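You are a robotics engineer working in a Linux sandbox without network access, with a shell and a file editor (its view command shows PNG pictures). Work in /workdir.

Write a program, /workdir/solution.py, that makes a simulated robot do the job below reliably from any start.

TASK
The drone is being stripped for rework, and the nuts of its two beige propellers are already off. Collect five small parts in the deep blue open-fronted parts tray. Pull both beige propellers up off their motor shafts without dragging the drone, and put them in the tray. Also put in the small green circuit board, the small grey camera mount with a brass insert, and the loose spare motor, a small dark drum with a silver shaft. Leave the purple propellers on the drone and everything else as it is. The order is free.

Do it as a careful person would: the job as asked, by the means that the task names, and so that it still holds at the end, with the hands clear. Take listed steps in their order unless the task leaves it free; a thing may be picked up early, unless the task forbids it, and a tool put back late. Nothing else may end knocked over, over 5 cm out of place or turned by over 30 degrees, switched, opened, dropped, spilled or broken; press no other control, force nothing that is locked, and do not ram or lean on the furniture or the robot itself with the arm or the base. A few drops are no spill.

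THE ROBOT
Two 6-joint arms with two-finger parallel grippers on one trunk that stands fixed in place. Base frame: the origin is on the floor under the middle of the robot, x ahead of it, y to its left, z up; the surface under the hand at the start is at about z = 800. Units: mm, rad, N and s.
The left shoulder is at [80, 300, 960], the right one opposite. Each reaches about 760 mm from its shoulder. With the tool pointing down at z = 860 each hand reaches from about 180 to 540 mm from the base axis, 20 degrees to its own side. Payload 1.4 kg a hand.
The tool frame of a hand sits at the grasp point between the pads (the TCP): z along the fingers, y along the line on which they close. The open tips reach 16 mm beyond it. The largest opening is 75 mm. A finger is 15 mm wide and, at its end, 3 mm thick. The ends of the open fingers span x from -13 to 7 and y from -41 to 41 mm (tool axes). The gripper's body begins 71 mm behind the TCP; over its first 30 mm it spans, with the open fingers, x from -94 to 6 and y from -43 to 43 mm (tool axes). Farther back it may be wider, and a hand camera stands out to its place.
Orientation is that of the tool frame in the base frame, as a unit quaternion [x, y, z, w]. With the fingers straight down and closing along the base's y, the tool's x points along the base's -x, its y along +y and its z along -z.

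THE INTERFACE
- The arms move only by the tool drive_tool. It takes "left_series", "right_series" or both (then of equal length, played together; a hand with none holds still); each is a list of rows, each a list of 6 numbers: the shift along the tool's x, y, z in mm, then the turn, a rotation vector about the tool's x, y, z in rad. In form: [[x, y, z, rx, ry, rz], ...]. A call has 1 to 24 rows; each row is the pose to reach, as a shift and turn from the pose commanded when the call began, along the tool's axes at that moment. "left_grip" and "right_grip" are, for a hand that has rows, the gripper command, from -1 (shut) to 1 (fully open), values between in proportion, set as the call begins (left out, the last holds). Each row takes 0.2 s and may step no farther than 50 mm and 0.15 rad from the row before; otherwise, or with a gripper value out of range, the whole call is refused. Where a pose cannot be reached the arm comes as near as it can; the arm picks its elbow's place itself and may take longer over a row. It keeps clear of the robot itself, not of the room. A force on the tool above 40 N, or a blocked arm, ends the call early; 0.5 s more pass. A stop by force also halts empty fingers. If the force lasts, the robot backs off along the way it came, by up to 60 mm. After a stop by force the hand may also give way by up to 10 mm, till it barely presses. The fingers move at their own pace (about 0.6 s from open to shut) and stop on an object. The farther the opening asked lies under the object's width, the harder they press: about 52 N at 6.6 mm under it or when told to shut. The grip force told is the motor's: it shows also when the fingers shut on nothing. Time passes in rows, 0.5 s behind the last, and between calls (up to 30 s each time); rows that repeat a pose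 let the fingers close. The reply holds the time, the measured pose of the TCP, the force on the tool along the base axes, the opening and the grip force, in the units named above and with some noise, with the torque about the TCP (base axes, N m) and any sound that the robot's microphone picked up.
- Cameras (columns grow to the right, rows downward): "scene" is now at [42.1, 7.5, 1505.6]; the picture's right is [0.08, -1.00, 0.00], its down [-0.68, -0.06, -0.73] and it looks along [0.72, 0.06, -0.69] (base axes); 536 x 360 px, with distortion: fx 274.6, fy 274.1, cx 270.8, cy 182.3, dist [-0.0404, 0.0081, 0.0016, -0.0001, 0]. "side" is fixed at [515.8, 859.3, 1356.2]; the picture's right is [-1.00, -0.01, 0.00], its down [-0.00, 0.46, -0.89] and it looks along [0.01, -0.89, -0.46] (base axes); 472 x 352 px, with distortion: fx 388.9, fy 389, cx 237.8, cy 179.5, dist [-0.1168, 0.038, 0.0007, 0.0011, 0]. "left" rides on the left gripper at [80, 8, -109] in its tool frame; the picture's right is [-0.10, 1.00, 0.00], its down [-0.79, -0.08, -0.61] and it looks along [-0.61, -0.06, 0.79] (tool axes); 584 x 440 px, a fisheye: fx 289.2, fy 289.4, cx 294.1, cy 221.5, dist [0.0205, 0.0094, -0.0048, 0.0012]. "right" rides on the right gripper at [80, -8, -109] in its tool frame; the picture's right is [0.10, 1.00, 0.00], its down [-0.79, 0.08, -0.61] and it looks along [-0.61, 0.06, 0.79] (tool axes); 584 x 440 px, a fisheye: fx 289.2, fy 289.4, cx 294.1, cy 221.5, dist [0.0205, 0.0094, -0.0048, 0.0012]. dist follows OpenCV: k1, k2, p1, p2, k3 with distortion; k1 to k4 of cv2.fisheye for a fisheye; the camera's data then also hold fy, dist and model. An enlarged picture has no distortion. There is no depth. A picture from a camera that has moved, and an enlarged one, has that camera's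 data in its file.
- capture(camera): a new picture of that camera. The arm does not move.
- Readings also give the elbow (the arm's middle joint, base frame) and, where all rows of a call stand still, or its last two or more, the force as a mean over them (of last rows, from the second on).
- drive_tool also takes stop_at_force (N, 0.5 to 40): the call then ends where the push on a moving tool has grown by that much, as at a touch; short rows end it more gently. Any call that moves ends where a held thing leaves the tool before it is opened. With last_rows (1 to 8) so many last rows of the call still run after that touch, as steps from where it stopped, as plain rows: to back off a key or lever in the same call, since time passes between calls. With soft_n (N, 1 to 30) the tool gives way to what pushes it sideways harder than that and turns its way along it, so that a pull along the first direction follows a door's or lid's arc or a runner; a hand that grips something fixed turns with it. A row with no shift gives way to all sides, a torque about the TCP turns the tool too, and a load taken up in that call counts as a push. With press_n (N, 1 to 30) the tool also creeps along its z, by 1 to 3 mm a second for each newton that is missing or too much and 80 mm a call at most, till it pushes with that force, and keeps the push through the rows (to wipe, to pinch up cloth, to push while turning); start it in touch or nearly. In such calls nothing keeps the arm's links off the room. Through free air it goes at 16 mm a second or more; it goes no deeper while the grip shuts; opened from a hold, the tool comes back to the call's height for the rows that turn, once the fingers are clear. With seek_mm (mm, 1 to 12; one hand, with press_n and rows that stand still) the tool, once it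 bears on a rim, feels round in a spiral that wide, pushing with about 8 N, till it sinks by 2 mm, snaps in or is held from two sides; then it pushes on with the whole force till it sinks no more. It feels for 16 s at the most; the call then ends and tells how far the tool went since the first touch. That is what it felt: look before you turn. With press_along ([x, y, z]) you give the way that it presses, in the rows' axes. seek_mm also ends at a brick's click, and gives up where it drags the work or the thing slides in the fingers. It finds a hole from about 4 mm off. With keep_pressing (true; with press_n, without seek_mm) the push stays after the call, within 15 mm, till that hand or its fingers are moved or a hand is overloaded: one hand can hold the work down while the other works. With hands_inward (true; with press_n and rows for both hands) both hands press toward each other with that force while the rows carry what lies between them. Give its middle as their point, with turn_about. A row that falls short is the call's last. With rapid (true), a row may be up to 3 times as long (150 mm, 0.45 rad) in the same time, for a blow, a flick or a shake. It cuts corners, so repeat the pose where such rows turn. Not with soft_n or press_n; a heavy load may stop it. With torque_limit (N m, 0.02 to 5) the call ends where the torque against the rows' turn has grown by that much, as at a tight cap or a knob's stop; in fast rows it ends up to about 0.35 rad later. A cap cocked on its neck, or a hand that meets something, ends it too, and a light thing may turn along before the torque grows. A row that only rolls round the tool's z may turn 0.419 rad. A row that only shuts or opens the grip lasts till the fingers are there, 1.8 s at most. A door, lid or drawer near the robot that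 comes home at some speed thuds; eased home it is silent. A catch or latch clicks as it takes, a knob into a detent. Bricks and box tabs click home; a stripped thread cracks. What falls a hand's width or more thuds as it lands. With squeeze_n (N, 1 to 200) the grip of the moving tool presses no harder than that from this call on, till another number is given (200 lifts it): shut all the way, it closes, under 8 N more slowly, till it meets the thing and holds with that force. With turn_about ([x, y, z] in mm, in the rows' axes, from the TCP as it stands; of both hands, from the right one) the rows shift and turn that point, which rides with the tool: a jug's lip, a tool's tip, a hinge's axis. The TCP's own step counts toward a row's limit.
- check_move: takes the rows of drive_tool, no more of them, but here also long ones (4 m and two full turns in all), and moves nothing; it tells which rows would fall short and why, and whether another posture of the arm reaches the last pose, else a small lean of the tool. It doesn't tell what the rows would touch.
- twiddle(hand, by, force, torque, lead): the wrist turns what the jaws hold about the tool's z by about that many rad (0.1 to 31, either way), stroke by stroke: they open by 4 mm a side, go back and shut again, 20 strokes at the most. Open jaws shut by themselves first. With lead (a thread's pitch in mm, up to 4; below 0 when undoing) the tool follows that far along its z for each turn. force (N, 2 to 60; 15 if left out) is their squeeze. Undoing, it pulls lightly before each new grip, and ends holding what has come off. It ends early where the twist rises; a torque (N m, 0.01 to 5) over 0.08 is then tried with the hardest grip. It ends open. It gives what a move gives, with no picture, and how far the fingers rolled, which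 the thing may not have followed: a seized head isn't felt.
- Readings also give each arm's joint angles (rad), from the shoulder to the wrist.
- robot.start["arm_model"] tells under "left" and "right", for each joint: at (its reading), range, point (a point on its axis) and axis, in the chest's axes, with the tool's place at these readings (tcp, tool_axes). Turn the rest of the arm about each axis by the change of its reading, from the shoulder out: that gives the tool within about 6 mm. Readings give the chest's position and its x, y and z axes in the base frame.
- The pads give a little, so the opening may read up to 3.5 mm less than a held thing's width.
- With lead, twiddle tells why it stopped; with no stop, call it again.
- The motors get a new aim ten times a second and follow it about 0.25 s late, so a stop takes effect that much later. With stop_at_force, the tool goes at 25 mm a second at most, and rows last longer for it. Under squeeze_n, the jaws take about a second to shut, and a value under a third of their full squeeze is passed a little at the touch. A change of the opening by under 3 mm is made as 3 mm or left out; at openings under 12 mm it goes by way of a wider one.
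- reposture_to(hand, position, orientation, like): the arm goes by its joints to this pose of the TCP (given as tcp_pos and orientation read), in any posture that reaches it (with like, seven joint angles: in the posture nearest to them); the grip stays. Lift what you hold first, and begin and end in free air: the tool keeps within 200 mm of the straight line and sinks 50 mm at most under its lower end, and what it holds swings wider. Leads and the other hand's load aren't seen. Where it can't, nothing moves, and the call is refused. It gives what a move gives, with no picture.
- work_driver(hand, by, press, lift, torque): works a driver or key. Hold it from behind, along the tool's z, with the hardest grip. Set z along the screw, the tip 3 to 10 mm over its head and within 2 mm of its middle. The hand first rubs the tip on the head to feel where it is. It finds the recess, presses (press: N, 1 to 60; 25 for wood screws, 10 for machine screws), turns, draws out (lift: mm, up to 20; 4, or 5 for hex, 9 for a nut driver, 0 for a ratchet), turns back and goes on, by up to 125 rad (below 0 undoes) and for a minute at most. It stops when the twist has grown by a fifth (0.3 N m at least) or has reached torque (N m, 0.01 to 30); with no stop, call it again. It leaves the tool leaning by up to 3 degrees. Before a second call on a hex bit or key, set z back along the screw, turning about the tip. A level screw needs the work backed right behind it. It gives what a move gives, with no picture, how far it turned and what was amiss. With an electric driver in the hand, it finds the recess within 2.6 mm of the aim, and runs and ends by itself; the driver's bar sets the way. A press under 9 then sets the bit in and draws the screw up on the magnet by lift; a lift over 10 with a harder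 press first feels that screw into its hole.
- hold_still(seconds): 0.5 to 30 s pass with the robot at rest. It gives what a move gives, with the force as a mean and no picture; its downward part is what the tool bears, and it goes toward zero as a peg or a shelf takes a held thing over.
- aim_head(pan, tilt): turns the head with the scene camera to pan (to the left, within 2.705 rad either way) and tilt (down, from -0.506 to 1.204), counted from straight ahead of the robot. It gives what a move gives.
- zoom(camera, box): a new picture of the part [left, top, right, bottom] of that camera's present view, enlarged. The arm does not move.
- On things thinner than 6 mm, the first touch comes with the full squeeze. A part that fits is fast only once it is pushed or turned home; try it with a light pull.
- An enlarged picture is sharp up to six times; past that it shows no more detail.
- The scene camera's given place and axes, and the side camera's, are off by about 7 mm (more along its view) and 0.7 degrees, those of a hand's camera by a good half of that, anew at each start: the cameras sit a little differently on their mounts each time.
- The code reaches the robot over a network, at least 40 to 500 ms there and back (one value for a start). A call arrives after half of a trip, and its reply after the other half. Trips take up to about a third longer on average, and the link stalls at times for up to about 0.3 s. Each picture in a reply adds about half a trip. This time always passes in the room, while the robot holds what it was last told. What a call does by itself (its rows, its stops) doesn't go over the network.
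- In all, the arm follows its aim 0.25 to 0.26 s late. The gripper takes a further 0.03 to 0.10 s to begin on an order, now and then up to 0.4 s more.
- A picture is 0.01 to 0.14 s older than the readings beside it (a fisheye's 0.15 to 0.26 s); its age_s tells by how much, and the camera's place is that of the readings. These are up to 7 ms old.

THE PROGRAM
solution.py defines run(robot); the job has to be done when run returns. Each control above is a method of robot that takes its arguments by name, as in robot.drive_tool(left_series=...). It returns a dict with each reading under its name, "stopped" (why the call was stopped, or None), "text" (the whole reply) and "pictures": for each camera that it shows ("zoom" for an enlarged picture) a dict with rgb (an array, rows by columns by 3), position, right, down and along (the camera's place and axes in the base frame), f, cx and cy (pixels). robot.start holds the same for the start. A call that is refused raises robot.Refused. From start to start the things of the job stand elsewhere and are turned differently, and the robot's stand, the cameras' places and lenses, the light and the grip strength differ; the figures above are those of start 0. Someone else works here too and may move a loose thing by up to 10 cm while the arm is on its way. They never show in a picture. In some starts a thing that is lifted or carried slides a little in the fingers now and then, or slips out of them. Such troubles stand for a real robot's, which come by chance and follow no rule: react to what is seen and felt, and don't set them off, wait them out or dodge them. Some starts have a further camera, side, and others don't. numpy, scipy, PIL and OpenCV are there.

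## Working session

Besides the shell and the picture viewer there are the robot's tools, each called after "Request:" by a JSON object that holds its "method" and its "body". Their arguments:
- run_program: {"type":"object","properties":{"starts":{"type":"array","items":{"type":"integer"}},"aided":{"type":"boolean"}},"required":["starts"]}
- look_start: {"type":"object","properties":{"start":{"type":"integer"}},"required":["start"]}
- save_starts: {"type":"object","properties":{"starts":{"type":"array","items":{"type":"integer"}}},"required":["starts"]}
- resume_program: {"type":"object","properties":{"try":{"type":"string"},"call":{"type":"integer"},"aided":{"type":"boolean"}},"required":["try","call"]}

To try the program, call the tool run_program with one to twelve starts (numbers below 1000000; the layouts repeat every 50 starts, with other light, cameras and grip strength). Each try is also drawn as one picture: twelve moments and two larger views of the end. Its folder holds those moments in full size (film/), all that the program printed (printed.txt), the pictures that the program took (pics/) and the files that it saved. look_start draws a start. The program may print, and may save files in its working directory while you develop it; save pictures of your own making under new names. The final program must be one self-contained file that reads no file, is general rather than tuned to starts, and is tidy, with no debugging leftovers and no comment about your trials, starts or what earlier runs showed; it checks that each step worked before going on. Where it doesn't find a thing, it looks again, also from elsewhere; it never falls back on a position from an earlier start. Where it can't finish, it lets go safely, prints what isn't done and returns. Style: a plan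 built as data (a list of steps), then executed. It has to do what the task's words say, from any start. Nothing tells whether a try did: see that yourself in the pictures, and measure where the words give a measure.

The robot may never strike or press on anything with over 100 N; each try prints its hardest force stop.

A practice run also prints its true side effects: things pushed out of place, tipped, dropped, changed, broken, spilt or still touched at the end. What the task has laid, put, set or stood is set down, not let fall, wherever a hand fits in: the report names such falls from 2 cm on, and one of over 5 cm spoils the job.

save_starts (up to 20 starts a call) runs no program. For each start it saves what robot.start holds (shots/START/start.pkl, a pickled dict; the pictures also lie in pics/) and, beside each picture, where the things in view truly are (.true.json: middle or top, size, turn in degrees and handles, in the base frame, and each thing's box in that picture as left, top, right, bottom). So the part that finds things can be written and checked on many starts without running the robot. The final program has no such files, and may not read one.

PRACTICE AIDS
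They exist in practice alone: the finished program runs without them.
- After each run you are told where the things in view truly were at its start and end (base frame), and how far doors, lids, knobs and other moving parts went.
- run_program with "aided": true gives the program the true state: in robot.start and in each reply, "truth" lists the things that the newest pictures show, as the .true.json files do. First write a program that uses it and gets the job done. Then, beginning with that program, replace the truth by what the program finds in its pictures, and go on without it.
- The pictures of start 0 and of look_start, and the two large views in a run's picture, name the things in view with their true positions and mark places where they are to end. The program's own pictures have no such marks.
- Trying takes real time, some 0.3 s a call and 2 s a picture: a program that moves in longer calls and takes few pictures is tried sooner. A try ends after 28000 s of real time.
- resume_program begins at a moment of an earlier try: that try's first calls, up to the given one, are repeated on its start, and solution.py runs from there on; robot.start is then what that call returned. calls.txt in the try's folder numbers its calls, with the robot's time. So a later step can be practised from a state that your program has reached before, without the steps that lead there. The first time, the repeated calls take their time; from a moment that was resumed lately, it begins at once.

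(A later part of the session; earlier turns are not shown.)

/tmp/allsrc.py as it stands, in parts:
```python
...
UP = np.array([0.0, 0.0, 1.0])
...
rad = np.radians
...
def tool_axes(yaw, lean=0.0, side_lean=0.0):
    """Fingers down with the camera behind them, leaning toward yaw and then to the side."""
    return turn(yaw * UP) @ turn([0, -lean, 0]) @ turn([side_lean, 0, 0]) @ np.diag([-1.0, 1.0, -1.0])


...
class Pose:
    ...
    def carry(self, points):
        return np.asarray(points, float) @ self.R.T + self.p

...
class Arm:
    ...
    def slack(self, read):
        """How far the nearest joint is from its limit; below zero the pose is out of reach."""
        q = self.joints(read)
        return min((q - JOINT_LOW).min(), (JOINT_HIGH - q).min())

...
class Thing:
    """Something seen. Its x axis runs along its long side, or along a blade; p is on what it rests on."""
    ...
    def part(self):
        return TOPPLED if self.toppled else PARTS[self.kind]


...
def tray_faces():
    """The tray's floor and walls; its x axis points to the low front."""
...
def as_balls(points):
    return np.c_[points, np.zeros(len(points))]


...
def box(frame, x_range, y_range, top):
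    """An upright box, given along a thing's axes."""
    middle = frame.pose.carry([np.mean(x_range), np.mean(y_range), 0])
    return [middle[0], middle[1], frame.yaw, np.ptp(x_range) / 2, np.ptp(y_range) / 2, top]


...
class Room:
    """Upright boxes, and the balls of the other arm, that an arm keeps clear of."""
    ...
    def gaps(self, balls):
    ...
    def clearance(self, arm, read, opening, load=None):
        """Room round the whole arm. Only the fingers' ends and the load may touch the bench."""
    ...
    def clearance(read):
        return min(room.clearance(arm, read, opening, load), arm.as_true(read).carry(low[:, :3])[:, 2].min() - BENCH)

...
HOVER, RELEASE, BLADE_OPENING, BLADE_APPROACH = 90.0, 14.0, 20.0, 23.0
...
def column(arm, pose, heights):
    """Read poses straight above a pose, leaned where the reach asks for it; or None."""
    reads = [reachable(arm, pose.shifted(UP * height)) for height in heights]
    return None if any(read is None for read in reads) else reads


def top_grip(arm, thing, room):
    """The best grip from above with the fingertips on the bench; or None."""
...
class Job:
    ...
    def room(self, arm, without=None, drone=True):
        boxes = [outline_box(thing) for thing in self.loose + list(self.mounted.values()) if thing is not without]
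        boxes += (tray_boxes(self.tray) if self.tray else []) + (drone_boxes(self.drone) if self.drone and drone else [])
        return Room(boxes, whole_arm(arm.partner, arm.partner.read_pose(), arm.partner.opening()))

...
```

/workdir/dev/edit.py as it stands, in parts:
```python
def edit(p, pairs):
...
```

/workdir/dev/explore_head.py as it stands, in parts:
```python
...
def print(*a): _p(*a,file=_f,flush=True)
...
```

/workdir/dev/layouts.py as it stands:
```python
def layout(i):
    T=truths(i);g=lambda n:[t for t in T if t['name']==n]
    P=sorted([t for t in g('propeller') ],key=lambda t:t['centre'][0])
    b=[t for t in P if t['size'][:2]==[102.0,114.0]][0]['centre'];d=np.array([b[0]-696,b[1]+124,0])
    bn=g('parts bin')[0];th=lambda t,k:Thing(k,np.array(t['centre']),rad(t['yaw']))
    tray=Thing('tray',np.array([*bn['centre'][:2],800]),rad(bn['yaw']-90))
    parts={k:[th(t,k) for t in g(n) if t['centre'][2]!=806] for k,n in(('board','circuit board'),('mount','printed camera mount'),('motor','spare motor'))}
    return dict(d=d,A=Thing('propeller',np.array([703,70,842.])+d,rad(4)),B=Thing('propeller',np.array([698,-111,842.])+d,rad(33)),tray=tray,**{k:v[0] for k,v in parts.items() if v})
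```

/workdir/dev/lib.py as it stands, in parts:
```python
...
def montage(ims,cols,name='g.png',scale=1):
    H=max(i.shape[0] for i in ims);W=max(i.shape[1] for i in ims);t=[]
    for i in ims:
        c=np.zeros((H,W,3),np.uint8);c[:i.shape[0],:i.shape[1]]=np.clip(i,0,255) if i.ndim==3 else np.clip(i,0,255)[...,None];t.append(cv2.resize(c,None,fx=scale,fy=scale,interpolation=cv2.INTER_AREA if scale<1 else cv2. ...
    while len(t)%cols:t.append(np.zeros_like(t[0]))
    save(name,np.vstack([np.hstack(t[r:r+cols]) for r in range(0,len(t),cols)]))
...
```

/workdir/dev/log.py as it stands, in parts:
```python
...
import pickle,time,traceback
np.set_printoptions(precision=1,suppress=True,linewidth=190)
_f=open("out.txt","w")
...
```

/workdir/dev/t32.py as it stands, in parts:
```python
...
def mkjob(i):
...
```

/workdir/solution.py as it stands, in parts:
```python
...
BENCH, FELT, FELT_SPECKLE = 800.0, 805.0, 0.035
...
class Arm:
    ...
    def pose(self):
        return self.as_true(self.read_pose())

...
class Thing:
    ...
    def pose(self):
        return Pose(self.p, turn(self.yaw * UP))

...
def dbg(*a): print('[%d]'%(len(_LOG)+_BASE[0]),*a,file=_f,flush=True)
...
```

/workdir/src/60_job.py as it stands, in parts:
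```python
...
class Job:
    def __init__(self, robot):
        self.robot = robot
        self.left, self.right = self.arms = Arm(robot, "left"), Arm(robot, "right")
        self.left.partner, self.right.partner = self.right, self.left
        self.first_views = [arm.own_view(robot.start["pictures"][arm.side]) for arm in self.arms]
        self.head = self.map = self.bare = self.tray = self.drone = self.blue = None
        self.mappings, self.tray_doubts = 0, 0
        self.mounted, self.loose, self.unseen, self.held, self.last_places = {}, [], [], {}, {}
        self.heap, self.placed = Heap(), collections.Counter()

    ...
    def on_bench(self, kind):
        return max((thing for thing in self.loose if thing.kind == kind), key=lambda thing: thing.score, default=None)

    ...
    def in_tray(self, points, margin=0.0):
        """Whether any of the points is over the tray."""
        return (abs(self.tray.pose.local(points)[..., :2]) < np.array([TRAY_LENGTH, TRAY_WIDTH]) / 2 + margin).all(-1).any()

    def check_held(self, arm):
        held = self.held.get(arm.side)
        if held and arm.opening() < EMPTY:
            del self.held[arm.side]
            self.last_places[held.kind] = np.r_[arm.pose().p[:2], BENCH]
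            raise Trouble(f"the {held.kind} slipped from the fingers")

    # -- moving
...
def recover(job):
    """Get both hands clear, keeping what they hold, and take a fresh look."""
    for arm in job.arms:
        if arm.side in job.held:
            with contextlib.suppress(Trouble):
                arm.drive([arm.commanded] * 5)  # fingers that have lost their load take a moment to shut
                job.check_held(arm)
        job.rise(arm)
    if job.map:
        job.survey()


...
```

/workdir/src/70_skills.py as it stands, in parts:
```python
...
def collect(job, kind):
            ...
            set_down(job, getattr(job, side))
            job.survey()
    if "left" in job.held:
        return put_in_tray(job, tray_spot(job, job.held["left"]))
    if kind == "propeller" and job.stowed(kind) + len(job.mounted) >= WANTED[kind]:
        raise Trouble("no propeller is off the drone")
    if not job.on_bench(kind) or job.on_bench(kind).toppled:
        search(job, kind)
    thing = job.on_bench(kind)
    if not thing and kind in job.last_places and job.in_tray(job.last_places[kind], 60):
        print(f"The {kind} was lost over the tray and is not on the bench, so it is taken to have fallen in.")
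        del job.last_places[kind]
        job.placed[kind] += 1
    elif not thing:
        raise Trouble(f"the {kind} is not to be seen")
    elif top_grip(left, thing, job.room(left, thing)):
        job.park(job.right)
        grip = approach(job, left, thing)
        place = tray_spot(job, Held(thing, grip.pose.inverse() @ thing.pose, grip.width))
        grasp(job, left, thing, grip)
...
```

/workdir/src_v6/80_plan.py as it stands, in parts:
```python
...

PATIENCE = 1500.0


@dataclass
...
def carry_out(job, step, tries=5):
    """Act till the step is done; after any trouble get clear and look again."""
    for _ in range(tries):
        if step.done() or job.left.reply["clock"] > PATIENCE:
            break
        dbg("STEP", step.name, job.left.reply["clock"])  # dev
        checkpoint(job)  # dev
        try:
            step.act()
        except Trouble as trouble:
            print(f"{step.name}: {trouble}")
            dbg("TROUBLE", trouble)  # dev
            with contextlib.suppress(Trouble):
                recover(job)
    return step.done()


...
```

```bash
cd /workdir && cat > /tmp/e.py <<'EOF'
exec(open('/workdir/dev/edit.py').read())
edit('src/60_job.py',[
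("        self.head = self.map = self.bare = self.tray = self.drone = self.blue = None\n",
 "        self.head = self.map = self.bare = self.tray = self.drone = self.blue = self.lost_over_tray = None\n"),
("""            self.last_places[held.kind] = np.r_[arm.pose().p[:2], BENCH]
""","""            self.last_places[held.kind] = np.r_[arm.pose().p[:2], BENCH]
            self.lost_over_tray = held.kind if self.in_tray(arm.pose().p, 60) else None
"""),
])
edit('src/70_skills.py',[
("""    thing = job.on_bench(kind)
    if not thing and kind in job.last_places and job.in_tray(job.last_places[kind], 60):
""","""    thing = job.on_bench(kind)
    lost, job.lost_over_tray = job.lost_over_tray, None
    if not thing and lost == kind:
"""),
])
edit('src/80_plan.py',[
("PATIENCE = 1500.0\n","PATIENCE = 1500.0\nSETBACKS = Trouble, ValueError, cv2.error  # the last two come from fits to a useless picture\n"),
("""        except Trouble as trouble:
            print(f"{step.name}: {trouble}")
            dbg("TROUBLE", trouble)  # dev
            with contextlib.suppress(Trouble):
""","""        except SETBACKS as trouble:
            print(f"{step.name}: {trouble}")
            dbg("TROUBLE", trouble, "" if isinstance(trouble, Trouble) else traceback.format_exc())  # dev
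            with contextlib.suppress(*SETBACKS):
"""),
("""        with contextlib.suppress(Trouble):
            if arm.side in job.held:
""","""        with contextlib.suppress(*SETBACKS):
            if arm.side in job.held:
"""),
("""        with contextlib.suppress(Trouble):
            recover(job)
        if all(""","""        with contextlib.suppress(*SETBACKS):
            recover(job)
        if all("""),
])
EOF
python3 /tmp/e.py && python3 dev/final.py && grep -n "#" solution.py | grep -v "# ---" | cut -c1-170; grep -n "open(\|pickle\|truth\|print(" solution.py
```

```text
unused: []
1836 lines; longest 147
366:BENDING = np.array([0, -0.49, 1, -0.51, 0, 0])  # bends the elbow without turning the hand
381:        # Joint offsets (6) and the map's shift and turn (6), tracked by a Kalman filter.
386:        self.popped = False  # whether the propeller on this arm's side has come loose
388:    # -- kinematics
439:    # -- readings
451:    # -- moving
521:    # -- the hand camera
588:BENCH_EDGE, FELT_EDGE = -375.0, -90.0  # ahead of the drone's front motors
1286:    # -- moving
1325:    # -- looking
1452:                arm.drive([arm.commanded] * 5)  # fingers that have lost their load take a moment to shut
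1767:SETBACKS = Trouble, ValueError, cv2.error  # the last two come from fits to a useless picture
763:def footprint(view, things, spread=0):
778:            self.rgb[footprint(view, [part], 12)] = np.median(view.rgb[footprint(view, [part], 50) & ~self.hidden], axis=0)
788:        rest = self.changes(view) & ~trays & ~footprint(view, parts, 16)
1340:                 if thing.score > part.least and self.in_the_open(thing.p)]
1344:    def in_the_open(self, point):
1395:        self.loose = [thing for thing in self.loose if changed[footprint(view, [thing])].mean() > 0.25]
1400:        lumps = [self.resting(view, lump) for lump in self.bare.lumps(view, self.loose, self.tray) if self.in_the_open(lump)]
1623:        print(f"The {kind} was lost over the tray and is not on the bench, so it is taken to have fallen in.")
1806:            print(f"{step.name}: {trouble}")
1836:    print("Not done: " + "; ".join(undone) if undone else "All five parts are in the tray.")
```

Request:
{"method": "run_program", "body": {"starts": [30,31,32,33,34,35,36,37,38,39]}}

```text
start 30: the program ran to its end; ended at 486 s after 254 calls; force stops 0; side effects: none; picture: runs/036_start30/film.png
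truly, at the start (base frame, mm): propeller middle [766.0, 68.0, 842.0], turned -90.0 degrees; parts bin middle [488.0, 326.0, 862.0], turned -152.0 degrees; propeller middle [746.0, -124.0, 842.0], turned -90.0 degrees; spare motor middle [524.0, 142.0, 802.0], turned -66.0 degrees; circuit board middle [547.0, 95.0, 801.0], turned -88.0 degrees; printed camera mount middle [450.0, -4.0, 807.0], turned 0.0 degrees; spare motor's bell middle [524.0, 142.0, 811.0], turned to -0.0 degrees (shut 0.0, open 360.0); brass insert middle [450.0, -4.0, 817.0], slid to 0.0 (shut 0.0, open 5.0); front left motor middle [748.0, -111.0, 831.0], turned to 0.0 degrees (shut 0.0, open 360.0); circuit board middle [700.0, 390.0, 806.0], turned -82.0 degrees
truly, at the end (base frame, mm): propeller middle [490.0, 318.0, 821.0], turned -176.0 degrees; parts bin middle [488.0, 326.0, 862.0], turned -152.0 degrees; propeller middle [500.0, 316.0, 814.0], turned -58.0 degrees; spare motor middle [458.0, 390.0, 806.0], turned -8.0 degrees; circuit board middle [496.0, 326.0, 809.0], turned -152.0 degrees; printed camera mount middle [475.0, 353.0, 811.0], turned -60.0 degrees
truly, parts that move: spare motor's bell turns from 0 (shut) to 360 (open) degrees: -0 at the start, -0.2 to -0 on the way, -0.2 at the end; brass insert slides from 0 (shut) to 5 (open) mm: 0 at the start, 0 to 0 on the way, 0 at the end; front left motor turns from 0 (shut) to 360 (open) degrees: 0 at the start, -21.7 to 0 on the way, -21.7 at the end; front right motor turns from 0 (shut) to 360 (open) degrees: 0 at the start, -3.5 to 0.1 on the way, -3.5 at the end; solder reel turns from 0 (shut) to 360 (open) degrees: -0 at the start, -0 to -0 on the way, -0 at the end; front battery strap turns from -12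 (shut) to 35 (open) degrees: -0 at the start, -0.1 to -0 on the way, -0.1 at the end; rear battery strap turns from -12 (shut) to 35 (open) degrees: 0 at the start, 0 to 0 on the way, 0 at the end; rear right motor turns from 0 (shut) to 360 (open) degrees: 0 at the start, 0 to 0 on the way, 0 at the end
put the first propeller in the tray: the fingers missed the propeller
All five parts are in the tray.

start 31: the simulator could not run this start; take another

start 32: the program ran to its end; ended at 477 s after 257 calls; force stops 0; side effects: none; picture: runs/036_start32/film.png
truly, at the start (base frame, mm): propeller middle [666.0, 118.0, 842.0], turned -90.0 degrees; parts bin middle [448.0, 449.0, 862.0], turned -173.0 degrees; propeller middle [646.0, -74.0, 842.0], turned -90.0 degrees; spare motor middle [403.0, 103.0, 802.0], turned -23.0 degrees; circuit board middle [346.0, 271.0, 801.0], turned 138.0 degrees; printed camera mount middle [400.0, 6.0, 807.0], turned -74.0 degrees; spare motor's bell middle [403.0, 103.0, 811.0], turned to -0.0 degrees (shut 0.0, open 360.0); brass insert middle [400.0, 6.0, 817.0], slid to 0.0 (shut 0.0, open 5.0); circuit board middle [600.0, 440.0, 806.0], turned -82.0 degrees; front left motor middle [648.0, -61.0, 831.0], turned to 0.0 degrees (shut 0.0, open 360.0); solder reel middle [695.0, 320.0, 843.0], turned to -0.0 degrees (shut 0.0, open 360.0); front right motor middle [653.0, 120.0, 831.0], turned to 0.0 degrees (shut 0.0, open 360.0); solder dispenser middle [686.0, 320.0, 829.0], turned -90.0 degrees; battery pack middle [610.0, 600.0, 824.0], turned -90.0 degrees
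truly, at the end (base frame, mm): propeller middle [458.0, 447.0, 819.0], turned -172.0 degrees; parts bin middle [450.0, 450.0, 862.0], turned -173.0 degrees; propeller middle [461.0, 450.0, 813.0], turned -69.0 degrees; spare motor middle [438.0, 517.0, 806.0], turned -105.0 degrees; circuit board middle [453.0, 393.0, 805.0], turned -84.0 degrees; printed camera mount middle [444.0, 482.0, 811.0], turned -85.0 degrees
truly, parts that move: spare motor's bell turns from 0 (shut) to 360 (open) degrees: -0 at the start, -1.3 to -0 on the way, -1.3 at the end; brass insert slides from 0 (shut) to 5 (open) mm: 0 at the start, 0 to 0 on the way, 0 at the end; front left motor turns from 0 (shut) to 360 (open) degrees: 0 at the start, -4.5 to 14.2 on the way, 13.8 at the end; solder reel turns from 0 (shut) to 360 (open) degrees: -0 at the start, -0 to -0 on the way, -0 at the end; front right motor turns from 0 (shut) to 360 (open) degrees: 0 at the start, 0 to 4.6 on the way, 2.3 at the end; front battery strap turns from -12 (shut) to 35 (open) degrees: -0 at the start, -0.1 to -0 on the way, -0.1 at the end; rear battery strap turns from -12 (shut) to 35 (open) degrees: 0 at the start, 0 to 0 on the way, 0 at the end; rear left motor turns from 0 (shut) to 360 (open) degrees: 0 at the start, 0 to 0 on the way, 0 at the end
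put the circuit board in the tray: stopped in row 5 (left hand): the held thing left the tool; the commanded pose is now the measured one
All five parts are in the tray.

start 33: the program ran to its end; ended at 437 s after 244 calls; force stops 0; side effects: none; picture: runs/036_start33/film.png
truly, at the start (base frame, mm): propeller middle [716.0, 68.0, 842.0], turned -90.0 degrees; parts bin middle [449.0, 311.0, 862.0], turned -64.0 degrees; propeller middle [696.0, -124.0, 842.0], turned -90.0 degrees; spare motor middle [555.0, -12.0, 802.0], turned -31.0 degrees; circuit board middle [584.0, 34.0, 801.0], turned 173.0 degrees; printed camera mount middle [508.0, 138.0, 807.0], turned -91.0 degrees; brass insert middle [508.0, 138.0, 817.0], slid to 0.0 (shut 0.0, open 5.0); circuit board middle [650.0, 390.0, 806.0], turned -82.0 degrees; spare motor's bell middle [555.0, -12.0, 811.0], turned to -0.0 degrees (shut 0.0, open 360.0); solder reel middle [745.0, 270.0, 843.0], turned to -0.0 degrees (shut 0.0, open 360.0); solder dispenser middle [736.0, 270.0, 829.0], turned -90.0 degrees; front left motor middle [698.0, -111.0, 831.0], turned to 0.0 degrees (shut 0.0, open 360.0); battery pack middle [660.0, 550.0, 824.0], turned -90.0 degrees; front right motor middle [703.0, 70.0, 831.0], turned to 0.0 degrees (shut 0.0, open 360.0); battery checker middle [800.0, 390.0, 817.0], turned -86.0 degrees; black wire of the red pack middle [663.0, 625.0, 817.0]
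truly, at the end (base frame, mm): propeller middle [452.0, 295.0, 816.0], turned -91.0 degrees; parts bin middle [449.0, 311.0, 862.0], turned -64.0 degrees; propeller middle [438.0, 289.0, 807.0], turned -87.0 degrees; spare motor middle [421.0, 285.0, 806.0], turned 78.0 degrees; circuit board middle [462.0, 313.0, 805.0], turned -155.0 degrees; printed camera mount middle [374.0, 273.0, 811.0], turned -65.0 degrees
truly, parts that move: brass insert slides from 0 (shut) to 5 (open) mm: 0 at the start, 0 to 0 on the way, 0 at the end; spare motor's bell turns from 0 (shut) to 360 (open) degrees: -0 at the start, -24.1 to 0.1 on the way, -22.9 at the end; solder reel turns from 0 (shut) to 360 (open) degrees: -0 at the start, -0 to -0 on the way, -0 at the end; front left motor turns from 0 (shut) to 360 (open) degrees: 0 at the start, -1.1 to 4.7 on the way, 4.7 at the end; front right motor turns from 0 (shut) to 360 (open) degrees: 0 at the start, -3.3 to 0.2 on the way, -3 at the end; front battery strap turns from -12 (shut) to 35 (open) degrees: -0 at the start, -0.1 to -0 on the way, -0 at the end; rear battery strap turns from -12 (shut) to 35 (open) degrees: 0 at the start, 0 to 0 on the way, -0 at the end; rear right motor turns from 0 (shut) to 360 (open) degrees: 0 at the start, 0 to 0 on the way, 0 at the end
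put the circuit board in the tray: the board is not where it was
All five parts are in the tray.

start 34: the program ran to its end; ended at 421 s after 234 calls; force stops 0; side effects: none; picture: runs/036_start34/film.png
truly, at the start (base frame, mm): propeller middle [716.0, 18.0, 842.0], turned -90.0 degrees; parts bin middle [475.0, 216.0, 862.0], turned 101.0 degrees; propeller middle [696.0, -174.0, 842.0], turned -90.0 degrees; spare motor middle [510.0, 68.0, 802.0], turned -17.0 degrees; circuit board middle [354.0, -7.0, 801.0], turned -33.0 degrees; printed camera mount middle [459.0, -36.0, 807.0], turned -27.0 degrees; spare motor's bell middle [510.0, 68.0, 811.0], turned to -0.0 degrees (shut 0.0, open 360.0); circuit board middle [650.0, 340.0, 806.0], turned -82.0 degrees; brass insert middle [459.0, -36.0, 817.0], slid to -0.0 (shut 0.0, open 5.0); front left motor middle [698.0, -161.0, 831.0], turned to 0.0 degrees (shut 0.0, open 360.0); battery pack middle [660.0, 500.0, 824.0], turned -90.0 degrees; solder reel middle [745.0, 220.0, 843.0], turned to -0.0 degrees (shut 0.0, open 360.0); solder dispenser middle [736.0, 220.0, 829.0], turned -90.0 degrees; black wire of the red pack middle [663.0, 575.0, 817.0]; red wire of the red pack middle [672.0, 575.0, 817.0]; battery checker middle [800.0, 340.0, 817.0], turned -86.0 degrees
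truly, at the end (base frame, mm): propeller middle [441.0, 205.0, 820.0], turned -86.0 degrees; parts bin middle [475.0, 216.0, 862.0], turned 101.0 degrees; propeller middle [451.0, 210.0, 814.0], turned 12.0 degrees; spare motor middle [538.0, 229.0, 806.0], turned 131.0 degrees; circuit board middle [417.0, 204.0, 805.0], turned 101.0 degrees; printed camera mount middle [485.0, 217.0, 811.0], turned 11.0 degrees
truly, parts that move: spare motor's bell turns from 0 (shut) to 360 (open) degrees: -0 at the start, -0 to 0.2 on the way, 0.2 at the end; brass insert slides from 0 (shut) to 5 (open) mm: -0 at the start, -0 to -0 on the way, 0 at the end; front left motor turns from 0 (shut) to 360 (open) degrees: 0 at the start, -24.6 to 0 on the way, -24.6 at the end; solder reel turns from 0 (shut) to 360 (open) degrees: -0 at the start, -0 to -0 on the way, -0 at the end; front right motor turns from 0 (shut) to 360 (open) degrees: 0 at the start, -4.7 to 0.6 on the way, -4.3 at the end; front battery strap turns from -12 (shut) to 35 (open) degrees: -0 at the start, -0.1 to -0 on the way, -0.1 at the end; rear battery strap turns from -12 (shut) to 35 (open) degrees: 0 at the start, 0 to 0 on the way, -0 at the end; rear right motor turns from 0 (shut) to 360 (open) degrees: 0 at the start, 0 to 0 on the way, 0 at the end
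All five parts are in the tray.

start 35: the program ran to its end; ended at 824 s after 436 calls; force stops 0; side effects: prop fl was dropped, not set down; propeller was let fall 16 cm into its place; picture: runs/036_start35/film.png
truly, at the start (base frame, mm): propeller middle [716.0, -32.0, 842.0], turned -90.0 degrees; parts bin middle [446.0, 230.0, 862.0], turned -67.0 degrees; propeller middle [696.0, -224.0, 842.0], turned -90.0 degrees; spare motor middle [560.0, -5.0, 802.0], turned 179.0 degrees; circuit board middle [456.0, 40.0, 801.0], turned -94.0 degrees; printed camera mount middle [401.0, -25.0, 807.0], turned 127.0 degrees; circuit board middle [650.0, 290.0, 806.0], turned -82.0 degrees; brass insert middle [401.0, -25.0, 817.0], slid to 0.0 (shut 0.0, open 5.0); front left motor middle [698.0, -211.0, 831.0], turned to 0.0 degrees (shut 0.0, open 360.0); spare motor's bell middle [560.0, -5.0, 811.0], turned to -0.0 degrees (shut 0.0, open 360.0); black wire of the red pack middle [663.0, 525.0, 817.0]; solder reel middle [745.0, 170.0, 843.0], turned to -0.0 degrees (shut 0.0, open 360.0); solder dispenser middle [736.0, 170.0, 829.0], turned -90.0 degrees; plug of the red pack middle [660.0, 577.0, 809.0], turned 0.0 degrees; battery pack middle [740.0, 480.0, 824.0], turned -90.0 degrees; battery checker middle [800.0, 290.0, 817.0], turned -86.0 degrees
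truly, at the end (base frame, mm): propeller middle [472.0, 234.0, 812.0], turned -80.0 degrees; parts bin middle [446.0, 230.0, 862.0], turned -67.0 degrees; propeller middle [494.0, 90.0, 804.0], turned -113.0 degrees; spare motor middle [386.0, 202.0, 806.0], turned -99.0 degrees; circuit board middle [462.0, 239.0, 805.0], turned -66.0 degrees; printed camera mount middle [421.0, 219.0, 811.0], turned -156.0 degrees
truly, parts that move: brass insert slides from 0 (shut) to 5 (open) mm: 0 at the start, 0 to 0 on the way, 0 at the end; front left motor turns from 0 (shut) to 360 (open) degrees: 0 at the start, -14.5 to 0 on the way, -2.5 at the end; spare motor's bell turns from 0 (shut) to 360 (open) degrees: -0 at the start, -7.3 to 0.3 on the way, -7.3 at the end; solder reel turns from 0 (shut) to 360 (open) degrees: -0 at the start, -0 to -0 on the way, -0 at the end; front right motor turns from 0 (shut) to 360 (open) degrees: 0 at the start, -3.5 to 0.3 on the way, -3.1 at the end; front battery strap turns from -12 (shut) to 35 (open) degrees: -0 at the start, -0.1 to -0 on the way, -0.1 at the end; rear left motor turns from 0 (shut) to 360 (open) degrees: 0 at the start, 0 to 0 on the way, -0 at the end; rear battery strap turns from -12 (shut) to 35 (open) degrees: 0 at the start, 0 to 0 on the way, 0 at the end
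put the first propeller in the tray: stopped in row 10 (left hand): the held thing left the tool; the commanded pose is now the measured one
put the first propeller in the tray: the right hand has no way to the propeller
put the first propeller in the tray: the right hand has no way to the propeller
put the first propeller in the tray: the right hand has no way to the propeller
put the second propeller in the tray: the right hand has no way to the propeller
put the second propeller in the tray: the right hand has no way to the propeller
put the second propeller in the tray: the right hand has no way to the propeller
put the second propeller in the tray: the right hand has no way to the propeller
put the second propeller in the tray: the right hand has no way to the propeller
put the second propeller in the tray: the right hand has no way to the propeller
put the second propeller in the tray: the right hand has no way to the propeller
put the second propeller in the tray: the right hand has no way to the propeller
put the second propeller in the tray: the right hand has no way to the propeller
put the second propeller in the tray: the right hand has no way to the propeller
put the second propeller in the tray: the right hand has no way to the propeller
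put the second propeller in the tray: the right hand has no way to the propeller
put the second propeller in the tray: the right hand has no way to the propeller
put the second propeller in the tray: the right hand has no way to the propeller
Not done: put the second propeller in the tray

start 36: the program ran to its end; ended at 455 s after 252 calls; force stops 0; side effects: none; picture: runs/036_start36/film.png
truly, at the start (base frame, mm): propeller middle [716.0, 68.0, 842.0], turned -90.0 degrees; parts bin middle [455.0, 324.0, 862.0], turned -118.0 degrees; propeller middle [696.0, -124.0, 842.0], turned -90.0 degrees; spare motor middle [479.0, 67.0, 802.0], turned -74.0 degrees; circuit board middle [338.0, 64.0, 801.0], turned 12.0 degrees; printed camera mount middle [407.0, 88.0, 807.0], turned 7.0 degrees; brass insert middle [407.0, 88.0, 817.0], slid to 0.0 (shut 0.0, open 5.0); spare motor's bell middle [479.0, 67.0, 811.0], turned to -0.0 degrees (shut 0.0, open 360.0); front left motor middle [698.0, -111.0, 831.0], turned to 0.0 degrees (shut 0.0, open 360.0); circuit board middle [650.0, 390.0, 806.0], turned -82.0 degrees; battery pack middle [660.0, 550.0, 824.0], turned -90.0 degrees; solder reel middle [745.0, 270.0, 843.0], turned to -0.0 degrees (shut 0.0, open 360.0); solder dispenser middle [736.0, 270.0, 829.0], turned -90.0 degrees
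truly, at the end (base frame, mm): propeller middle [435.0, 329.0, 823.0], turned -146.0 degrees; parts bin middle [456.0, 327.0, 862.0], turned -118.0 degrees; propeller middle [479.0, 312.0, 814.0], turned -25.0 degrees; spare motor middle [407.0, 352.0, 806.0], turned -75.0 degrees; circuit board middle [475.0, 313.0, 808.0], turned -29.0 degrees; printed camera mount middle [442.0, 332.0, 811.0], turned -29.0 degrees
truly, parts that move: brass insert slides from 0 (shut) to 5 (open) mm: 0 at the start, 0 to 0 on the way, 0 at the end; spare motor's bell turns from 0 (shut) to 360 (open) degrees: -0 at the start, -0.3 to 7.3 on the way, 7.2 at the end; front left motor turns from 0 (shut) to 360 (open) degrees: 0 at the start, -15.7 to 0 on the way, -15.7 at the end; solder reel turns from 0 (shut) to 360 (open) degrees: -0 at the start, -0 to -0 on the way, -0 at the end; front right motor turns from 0 (shut) to 360 (open) degrees: 0 at the start, -4.7 to 0.4 on the way, -4.5 at the end; front battery strap turns from -12 (shut) to 35 (open) degrees: -0 at the start, -0.1 to -0 on the way, -0.1 at the end; rear battery strap turns from -12 (shut) to 35 (open) degrees: 0 at the start, 0 to 0 on the way, 0 at the end; rear right motor turns from 0 (shut) to 360 (open) degrees: 0 at the start, 0 to 0 on the way, -0 at the end
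put the spare motor in the tray: the fingers missed the motor
All five parts are in the tray.

start 37: the program ran to its end; ended at 421 s after 233 calls; force stops 0; side effects: none; picture: runs/036_start37/film.png
truly, at the start (base frame, mm): propeller middle [716.0, 18.0, 842.0], turned -90.0 degrees; parts bin middle [455.0, 296.0, 862.0], turned 15.0 degrees; propeller middle [696.0, -174.0, 842.0], turned -90.0 degrees; spare motor middle [448.0, -18.0, 802.0], turned -162.0 degrees; circuit board middle [346.0, 2.0, 801.0], turned -30.0 degrees; printed camera mount middle [397.0, 13.0, 807.0], turned 81.0 degrees; brass insert middle [397.0, 13.0, 817.0], slid to -0.0 (shut 0.0, open 5.0); spare motor's bell middle [448.0, -18.0, 811.0], turned to -0.0 degrees (shut 0.0, open 360.0); front left motor middle [698.0, -161.0, 831.0], turned to 0.0 degrees (shut 0.0, open 360.0); circuit board middle [650.0, 340.0, 806.0], turned -82.0 degrees; racing drone middle [768.0, -72.0, 853.0], turned 117.0 degrees; battery pack middle [660.0, 500.0, 824.0], turned -90.0 degrees; solder reel middle [745.0, 220.0, 843.0], turned to -0.0 degrees (shut 0.0, open 360.0); front right motor middle [703.0, 20.0, 831.0], turned to 0.0 degrees (shut 0.0, open 360.0); solder dispenser middle [736.0, 220.0, 829.0], turned -90.0 degrees
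truly, at the end (base frame, mm): propeller middle [482.0, 288.0, 814.0], turned -22.0 degrees; parts bin middle [455.0, 296.0, 862.0], turned 15.0 degrees; propeller middle [481.0, 275.0, 808.0], turned -28.0 degrees; spare motor middle [478.0, 218.0, 806.0], turned -18.0 degrees; circuit board middle [441.0, 360.0, 805.0], turned 16.0 degrees; printed camera mount middle [469.0, 252.0, 811.0], turned -164.0 degrees
truly, parts that move: brass insert slides from 0 (shut) to 5 (open) mm: -0 at the start, -0 to -0 on the way, 0 at the end; spare motor's bell turns from 0 (shut) to 360 (open) degrees: -0 at the start, -0 to 0.4 on the way, 0.3 at the end; front left motor turns from 0 (shut) to 360 (open) degrees: 0 at the start, -4.3 to 1.7 on the way, -2.2 at the end; solder reel turns from 0 (shut) to 360 (open) degrees: -0 at the start, -0 to -0 on the way, -0 at the end; front right motor turns from 0 (shut) to 360 (open) degrees: 0 at the start, -3.8 to 0.6 on the way, -3.8 at the end; front battery strap turns from -12 (shut) to 35 (open) degrees: -0 at the start, -0.1 to -0 on the way, -0 at the end; rear battery strap turns from -12 (shut) to 35 (open) degrees: 0 at the start, 0 to 0 on the way, -0 at the end; rear right motor turns from 0 (shut) to 360 (open) degrees: 0 at the start, 0 to 0 on the way, -0 at the end
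All five parts are in the tray.

start 38: the program ran to its end; ended at 571 s after 294 calls; force stops 0; side effects: none; picture: runs/036_start38/film.png
truly, at the start (base frame, mm): propeller middle [766.0, 118.0, 842.0], turned -90.0 degrees; parts bin middle [549.0, 470.0, 862.0], turned -23.0 degrees; propeller middle [746.0, -74.0, 842.0], turned -90.0 degrees; spare motor middle [518.0, 163.0, 802.0], turned 173.0 degrees; circuit board middle [397.0, 201.0, 801.0], turned -33.0 degrees; printed camera mount middle [499.0, -17.0, 807.0], turned -38.0 degrees; spare motor's bell middle [518.0, 163.0, 811.0], turned to -0.0 degrees (shut 0.0, open 360.0); brass insert middle [499.0, -17.0, 817.0], slid to -0.0 (shut 0.0, open 5.0); circuit board middle [700.0, 440.0, 806.0], turned -82.0 degrees; solder reel middle [795.0, 320.0, 843.0], turned to -0.0 degrees (shut 0.0, open 360.0); front right motor middle [753.0, 120.0, 831.0], turned to 0.0 degrees (shut 0.0, open 360.0); solder dispenser middle [786.0, 320.0, 829.0], turned -90.0 degrees; front left motor middle [748.0, -61.0, 831.0], turned to 0.0 degrees (shut 0.0, open 360.0); battery pack middle [710.0, 600.0, 824.0], turned -90.0 degrees
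truly, at the end (base frame, mm): propeller middle [556.0, 446.0, 816.0], turned -37.0 degrees; parts bin middle [549.0, 470.0, 862.0], turned -23.0 degrees; propeller middle [566.0, 468.0, 813.0], turned -54.0 degrees; spare motor middle [525.0, 407.0, 806.0], turned 165.0 degrees; circuit board middle [559.0, 491.0, 808.0], turned 66.0 degrees; printed camera mount middle [545.0, 454.0, 811.0], turned 66.0 degrees
truly, parts that move: spare motor's bell turns from 0 (shut) to 360 (open) degrees: -0 at the start, -0 to 1.2 on the way, 1.2 at the end; brass insert slides from 0 (shut) to 5 (open) mm: -0 at the start, -0 to -0 on the way, 0 at the end; solder reel turns from 0 (shut) to 360 (open) degrees: -0 at the start, -0 to -0 on the way, -0 at the end; front right motor turns from 0 (shut) to 360 (open) degrees: 0 at the start, -11.4 to 0.6 on the way, -11.1 at the end; front left motor turns from 0 (shut) to 360 (open) degrees: 0 at the start, -33.7 to 18.4 on the way, -33.1 at the end; front battery strap turns from -12 (shut) to 35 (open) degrees: -0 at the start, -0.1 to -0 on the way, -0 at the end; rear battery strap turns from -12 (shut) to 35 (open) degrees: 0 at the start, 0 to 0 on the way, -0 at the end; rear left motor turns from 0 (shut) to 360 (open) degrees: 0 at the start, 0 to 0 on the way, 0 at the end
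pull the right beige propeller off: the right propeller does not come off
All five parts are in the tray.

start 39: the program ran to its end; ended at 421 s after 238 calls; force stops 0; side effects: none; picture: runs/036_start39/film.png
truly, at the start (base frame, mm): propeller middle [716.0, -32.0, 842.0], turned -90.0 degrees; parts bin middle [439.0, 299.0, 862.0], turned 23.0 degrees; propeller middle [696.0, -224.0, 842.0], turned -90.0 degrees; spare motor middle [446.0, 97.0, 802.0], turned -40.0 degrees; circuit board middle [357.0, -4.0, 801.0], turned -59.0 degrees; printed camera mount middle [522.0, -65.0, 807.0], turned 140.0 degrees; spare motor's bell middle [446.0, 97.0, 811.0], turned to -0.0 degrees (shut 0.0, open 360.0); circuit board middle [650.0, 290.0, 806.0], turned -82.0 degrees; brass insert middle [522.0, -65.0, 817.0], slid to 0.0 (shut 0.0, open 5.0); battery pack middle [660.0, 450.0, 824.0], turned -90.0 degrees; front left motor middle [698.0, -211.0, 831.0], turned to 0.0 degrees (shut 0.0, open 360.0); solder reel middle [745.0, 170.0, 843.0], turned to -0.0 degrees (shut 0.0, open 360.0); solder dispenser middle [736.0, 170.0, 829.0], turned -90.0 degrees; plug of the red pack middle [660.0, 577.0, 809.0], turned 0.0 degrees; battery pack middle [740.0, 480.0, 824.0], turned -90.0 degrees; battery checker middle [800.0, 290.0, 817.0], turned -86.0 degrees
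truly, at the end (base frame, mm): propeller middle [455.0, 318.0, 815.0], turned 9.0 degrees; parts bin middle [439.0, 299.0, 862.0], turned 23.0 degrees; propeller middle [478.0, 287.0, 811.0], turned -27.0 degrees; spare motor middle [467.0, 244.0, 806.0], turned -168.0 degrees; circuit board middle [417.0, 359.0, 805.0], turned -157.0 degrees; printed camera mount middle [449.0, 295.0, 811.0], turned -67.0 degrees
truly, parts that move: spare motor's bell turns from 0 (shut) to 360 (open) degrees: -0 at the start, -0.5 to -0 on the way, -0.5 at the end; brass insert slides from 0 (shut) to 5 (open) mm: 0 at the start, 0 to 0 on the way, 0 at the end; front left motor turns from 0 (shut) to 360 (open) degrees: 0 at the start, -12.1 to 0 on the way, -7.8 at the end; solder reel turns from 0 (shut) to 360 (open) degrees: -0 at the start, -0 to -0 on the way, -0 at the end; front right motor turns from 0 (shut) to 360 (open) degrees: 0 at the start, -4.8 to 0.1 on the way, -4.8 at the end; front battery strap turns from -12 (shut) to 35 (open) degrees: -0 at the start, -0.1 to -0 on the way, -0 at the end; rear left motor turns from 0 (shut) to 360 (open) degrees: 0 at the start, 0 to 0 on the way, 0 at the end; rear battery strap turns from -12 (shut) to 35 (open) degrees: 0 at the start, 0 to 0 on the way, -0 at the end
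All five parts are in the tray.
```

View /workdir/runs/036_start35/film.png

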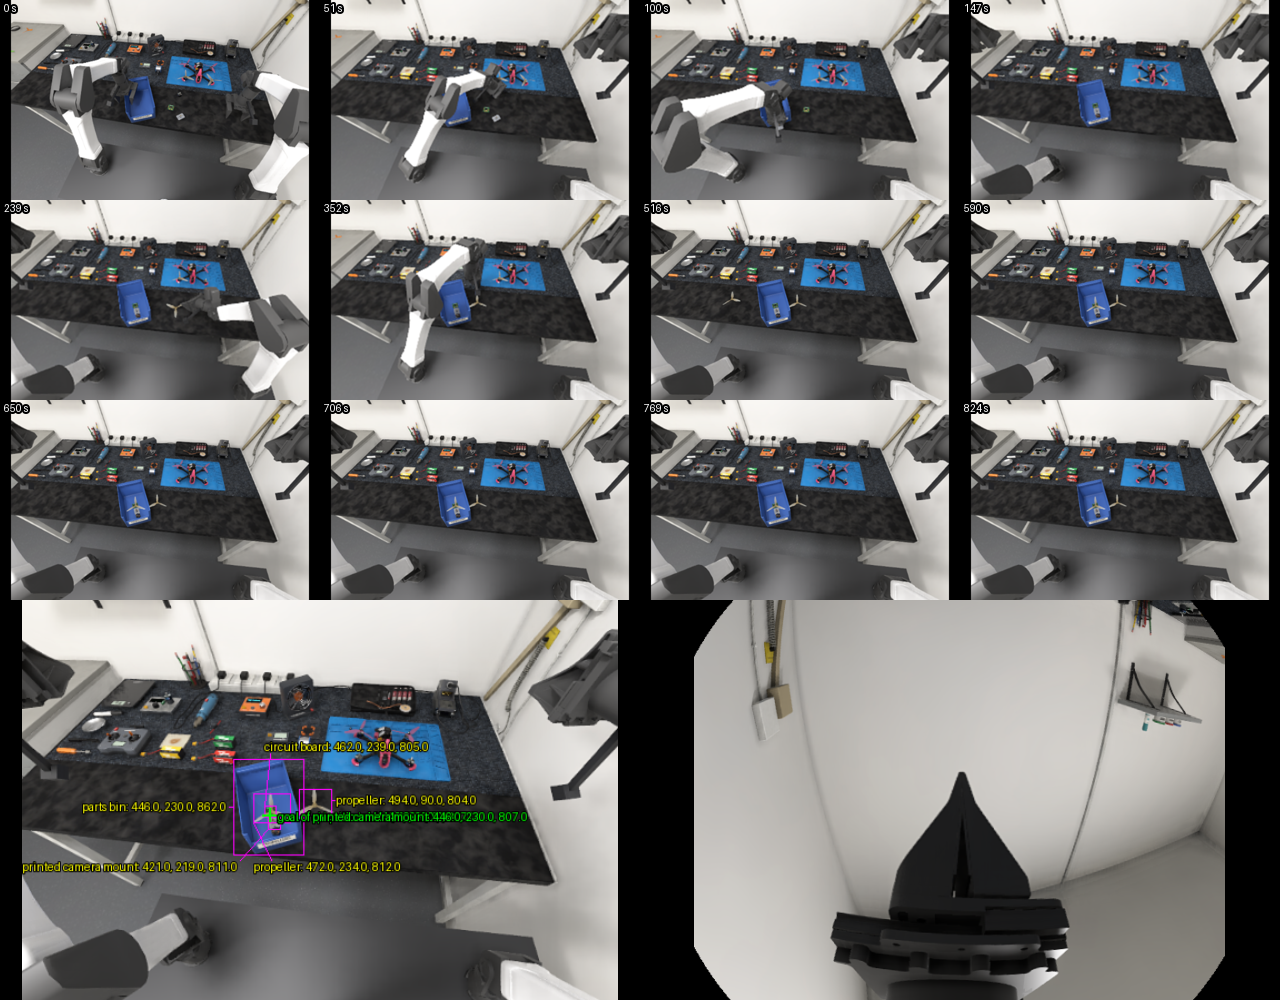

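```bash
cd /workdir; ls runs/036_start35; sed -n 125,165p runs/036_start35/calls.txt | cut -c1-200; cat dev/t32.py
```

```text
calls.txt
film
film.png
pics
printed.txt
solution.py
125 254.1 s capture
126 254.8 s zoom
127 255.6 s zoom
128 256.3 s zoom
129 257.1 s zoom
130 257.8 s zoom
131 258.5 s zoom
132 259.1 s zoom
133 259.8 s zoom
134 273.0 s drive_tool
135 273.3 s capture
136 276.6 s drive_tool
137 276.9 s capture
138 280.2 s drive_tool
139 282.2 s drive_tool
140 283.3 s drive_tool
141 289.9 s drive_tool
142 294.3 s drive_tool
143 294.6 s capture
144 296.6 s drive_tool
145 298.0 s drive_tool
146 299.3 s drive_tool
147 301.3 s drive_tool
148 303.4 s drive_tool
149 305.0 s drive_tool
150 309.5 s drive_tool
151 309.9 s capture
152 310.6 s zoom
153 311.3 s zoom
154 312.1 s zoom
155 312.9 s zoom
156 313.6 s zoom
157 314.3 s zoom
158 315.1 s zoom
159 315.9 s zoom
160 331.2 s drive_tool
161 331.5 s capture
162 334.4 s drive_tool
163 334.8 s capture
164 337.8 s drive_tool
165 339.8 s drive_tool
exec(open('/workdir/dev/lib.py').read());exec(open('/workdir/dev/layouts.py').read())
dbg=lambda *a:None
def mkjob(i):
    L=layout(i);job=Job(FakeRobot(i));job.tray=L['tray'];job.drone=drone_at(L['A'].p,L['B'].p)
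    for t in (L['A'],L['B']): t.p[2]=838.5
    job.drone=drone_at(L['A'].p,L['B'].p)
    job.mounted={'left':L['A'],'right':L['B']};job.loose=[]
    job.left.reply=job.right.reply=r=dict(job.left.reply)
    for a in job.arms:
        P=a.links(PARKED[a.side])[0];r[a.side+'_tcp_pos']=P.p;r[a.side+'_orientation']=Rotation.from_matrix(P.R).as_quat();a.commanded=P
    return job,L
def desc(job,arm,pose):
    pr=job.mounted.get(arm.side);room=job.room(arm,pr,False);rd=arm.as_read(pose)
    q=arm.joints(rd);sl=min(arm.slack(arm.as_read(pose.shifted(h*UP))) for h in(0,30,60))
    return f"{'B%4d'%np.degrees(np.arctan2(*(pose.p-pr.p)[1::-1])) if pr else 'P'} hd {np.degrees(np.arctan2(*pose.R[1::-1,2])):4.0f} pit {np.degrees(np.arcsin(-pose.R[2,2])):2.0f} gap {room.clearance(arm,rd,20 if pr else 0):3.0f} sl {sl:.2f}"
if __name__=='__main__':
  for i in range(29):
    job,L=mkjob(i);out=[f"{i:2d} d{L['d'][:2].astype(int)} T{(L['tray'].p-L['A'].p)[:2].astype(int)} {np.degrees(L['tray'].yaw)%360:3.0f}"]
    try:
        P=drone_poses(job);out+=[desc(job,a,P[a]) for a in job.arms]
    except Trouble as t: out.append(str(t))
    for side in('left','right'):
        m=job.mounted.pop(side)
        try: P=drone_poses(job);a=getattr(job,side);out.append(desc(job,a,P[a]))
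        except Trouble as t: out.append(str(t))
        job.mounted[side]=m
    print(' | '.join(out),flush=True)
```

```bash
cd /workdir && cat dev/layouts.py | head -30; cat > dev/t70.py <<'EOF'
import sys
__name__='x'
exec(open('/workdir/dev/t32.py').read())
def places(job,kind,rng,n):
    out=[]
    walls=Room([box(job.tray,(-118,118),(-75,75),BENCH+125)],trunk=False)
    while len(out)<n:
        p=np.r_[job.drone.p[0]+rng.uniform(-360,-90),job.tray.p[1]+rng.uniform(-380,150),BENCH]
        t=Thing(kind,p,rng.uniform(0,6.3))
        g=walls.gaps(as_balls(t.pose.carry(t.part.shape))).min()
        if 1<g<120: out.append((t,g))
    return out
if len(sys.argv)>1:
  for kind in sys.argv[1:]:
    rng=np.random.default_rng(0);res=[]
    for i in range(0,29,2):
        job,L=mkjob(i)
        for t,g in places(job,kind,rng,12 if kind!='motor' else 6):
            l=top_grip(job.left,t,job.room(job.left,t));r=l or top_grip(job.right,t,job.room(job.right,t))
            res.append((g,bool(l),bool(r)))
    res=np.array(res)
    print(kind,[f'{lo}-{hi}: n{m.sum()} left {res[m,1].mean():.2f} any {res[m,2].mean():.2f}' for lo,hi in((0,15),(15,30),(30,60),(60,120)) for m in[(res[:,0]>lo)&(res[:,0]<=hi)]],flush=True)
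EOF
time (python3 dev/t70.py propeller board & python3 dev/t70.py mount motor; wait)
```

```text
def layout(i):
    T=truths(i);g=lambda n:[t for t in T if t['name']==n]
    P=sorted([t for t in g('propeller') ],key=lambda t:t['centre'][0])
    b=[t for t in P if t['size'][:2]==[102.0,114.0]][0]['centre'];d=np.array([b[0]-696,b[1]+124,0])
    bn=g('parts bin')[0];th=lambda t,k:Thing(k,np.array(t['centre']),rad(t['yaw']))
    tray=Thing('tray',np.array([*bn['centre'][:2],800]),rad(bn['yaw']-90))
    parts={k:[th(t,k) for t in g(n) if t['centre'][2]!=806] for k,n in(('board','circuit board'),('mount','printed camera mount'),('motor','spare motor'))}
    return dict(d=d,A=Thing('propeller',np.array([703,70,842.])+d,rad(4)),B=Thing('propeller',np.array([698,-111,842.])+d,rad(33)),tray=tray,**{k:v[0] for k,v in parts.items() if v})
propeller ['0-15: n34 left 0.24 any 0.32', '15-30: n28 left 0.39 any 0.50', '30-60: n47 left 0.40 any 0.53', '60-120: n71 left 0.72 any 0.82']
mount ['0-15: n29 left 0.34 any 0.34', '15-30: n30 left 0.57 any 0.57', '30-60: n54 left 0.61 any 0.61', '60-120: n67 left 0.78 any 0.84']
board ['0-15: n28 left 0.43 any 0.43', '15-30: n33 left 0.52 any 0.52', '30-60: n52 left 0.58 any 0.60', '60-120: n67 left 0.82 any 0.87']
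motor ['0-15: n14 left 0.43 any 0.43', '15-30: n14 left 0.43 any 0.43', '30-60: n29 left 0.79 any 0.83', '60-120: n33 left 0.91 any 0.91']
real	1m48.165s
user	2m27.443s
sys	0m0.738s
```

```bash
cd /workdir && cat > dev/t71.py <<'EOF'
import sys
args=sys.argv[1:];sys.argv=sys.argv[:1]
exec(open('/workdir/dev/t70.py').read())
def tip_pose(arm,thing,room,top=3):
    best=None
    for yaw,lean,side in itertools.product(rad(np.arange(0,360,30)),rad([0,-14,14,28,42,56]),rad([0,-15,15,-30,30])):
        R=tool_axes(yaw,lean,side);pose=Pose(thing.p+top*UP-R@[1,0,16],R)
        if arm.slack(pose)<0.08: continue
        reads=column(arm,pose,(0,30,60,HOVER))
        if reads and all(room.clearance(arm,r,0)>3 for r in reads): return pose
kind=args[0];ims=[];rng=np.random.default_rng(0);res=[]
for i in map(int,args[1:]):
    job,L=mkjob(i);im=np.full((420,640,3),255,np.uint8)
    px=lambda p:(int(560-p[1]*0.8-20),int(650-p[0]*0.8-60)) 
    px=lambda p:(int(480-p[1]*0.8),int(600-p[0]*0.8))
    cv2.polylines(im,[np.array([px(p) for p in job.tray.pose.carry(tray_faces()[0])])],True,(0,0,255),2)
    cv2.line(im,px(job.tray.p),px(job.tray.pose.carry([117,0,0])),(0,0,255),1)
    for m in job.mounted.values(): cv2.circle(im,px(m.p),10,(200,150,0),2)
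    for t,g in places(job,kind,rng,70):
        l=top_grip(job.left,t,job.room(job.left,t));r=l or top_grip(job.right,t,job.room(job.right,t))
        free=r or any(top_grip(a,t,Room()) for a in job.arms)
        tip=r or any(tip_pose(a,t,job.room(a,t)) for a in job.arms)
        cv2.circle(im,px(t.p),6,(0,170,0) if l else (0,170,200) if r else (255,0,0) if free else (0,0,0),-1 if r or not tip else 2)
        res.append((bool(r),bool(free),bool(tip)))
    ims.append(im)
print(kind,np.mean(res,0).round(2).tolist());montage(ims,2,kind+'.png')
EOF
sed -i 's/np.set_printoptions(precision=1/np.set_printoptions(precision=2/' /dev/null; time (python3 dev/t71.py board 0 3 6 12 & python3 dev/t71.py propeller 0 3 6 12; wait)
```

```text
propeller [0.6, 0.95, 0.94]
board [0.58, 1.0, 0.85]sed: couldn't edit /dev/null: not a regular file

real	1m14.347s
user	1m38.878s
sys	0m0.308s
```

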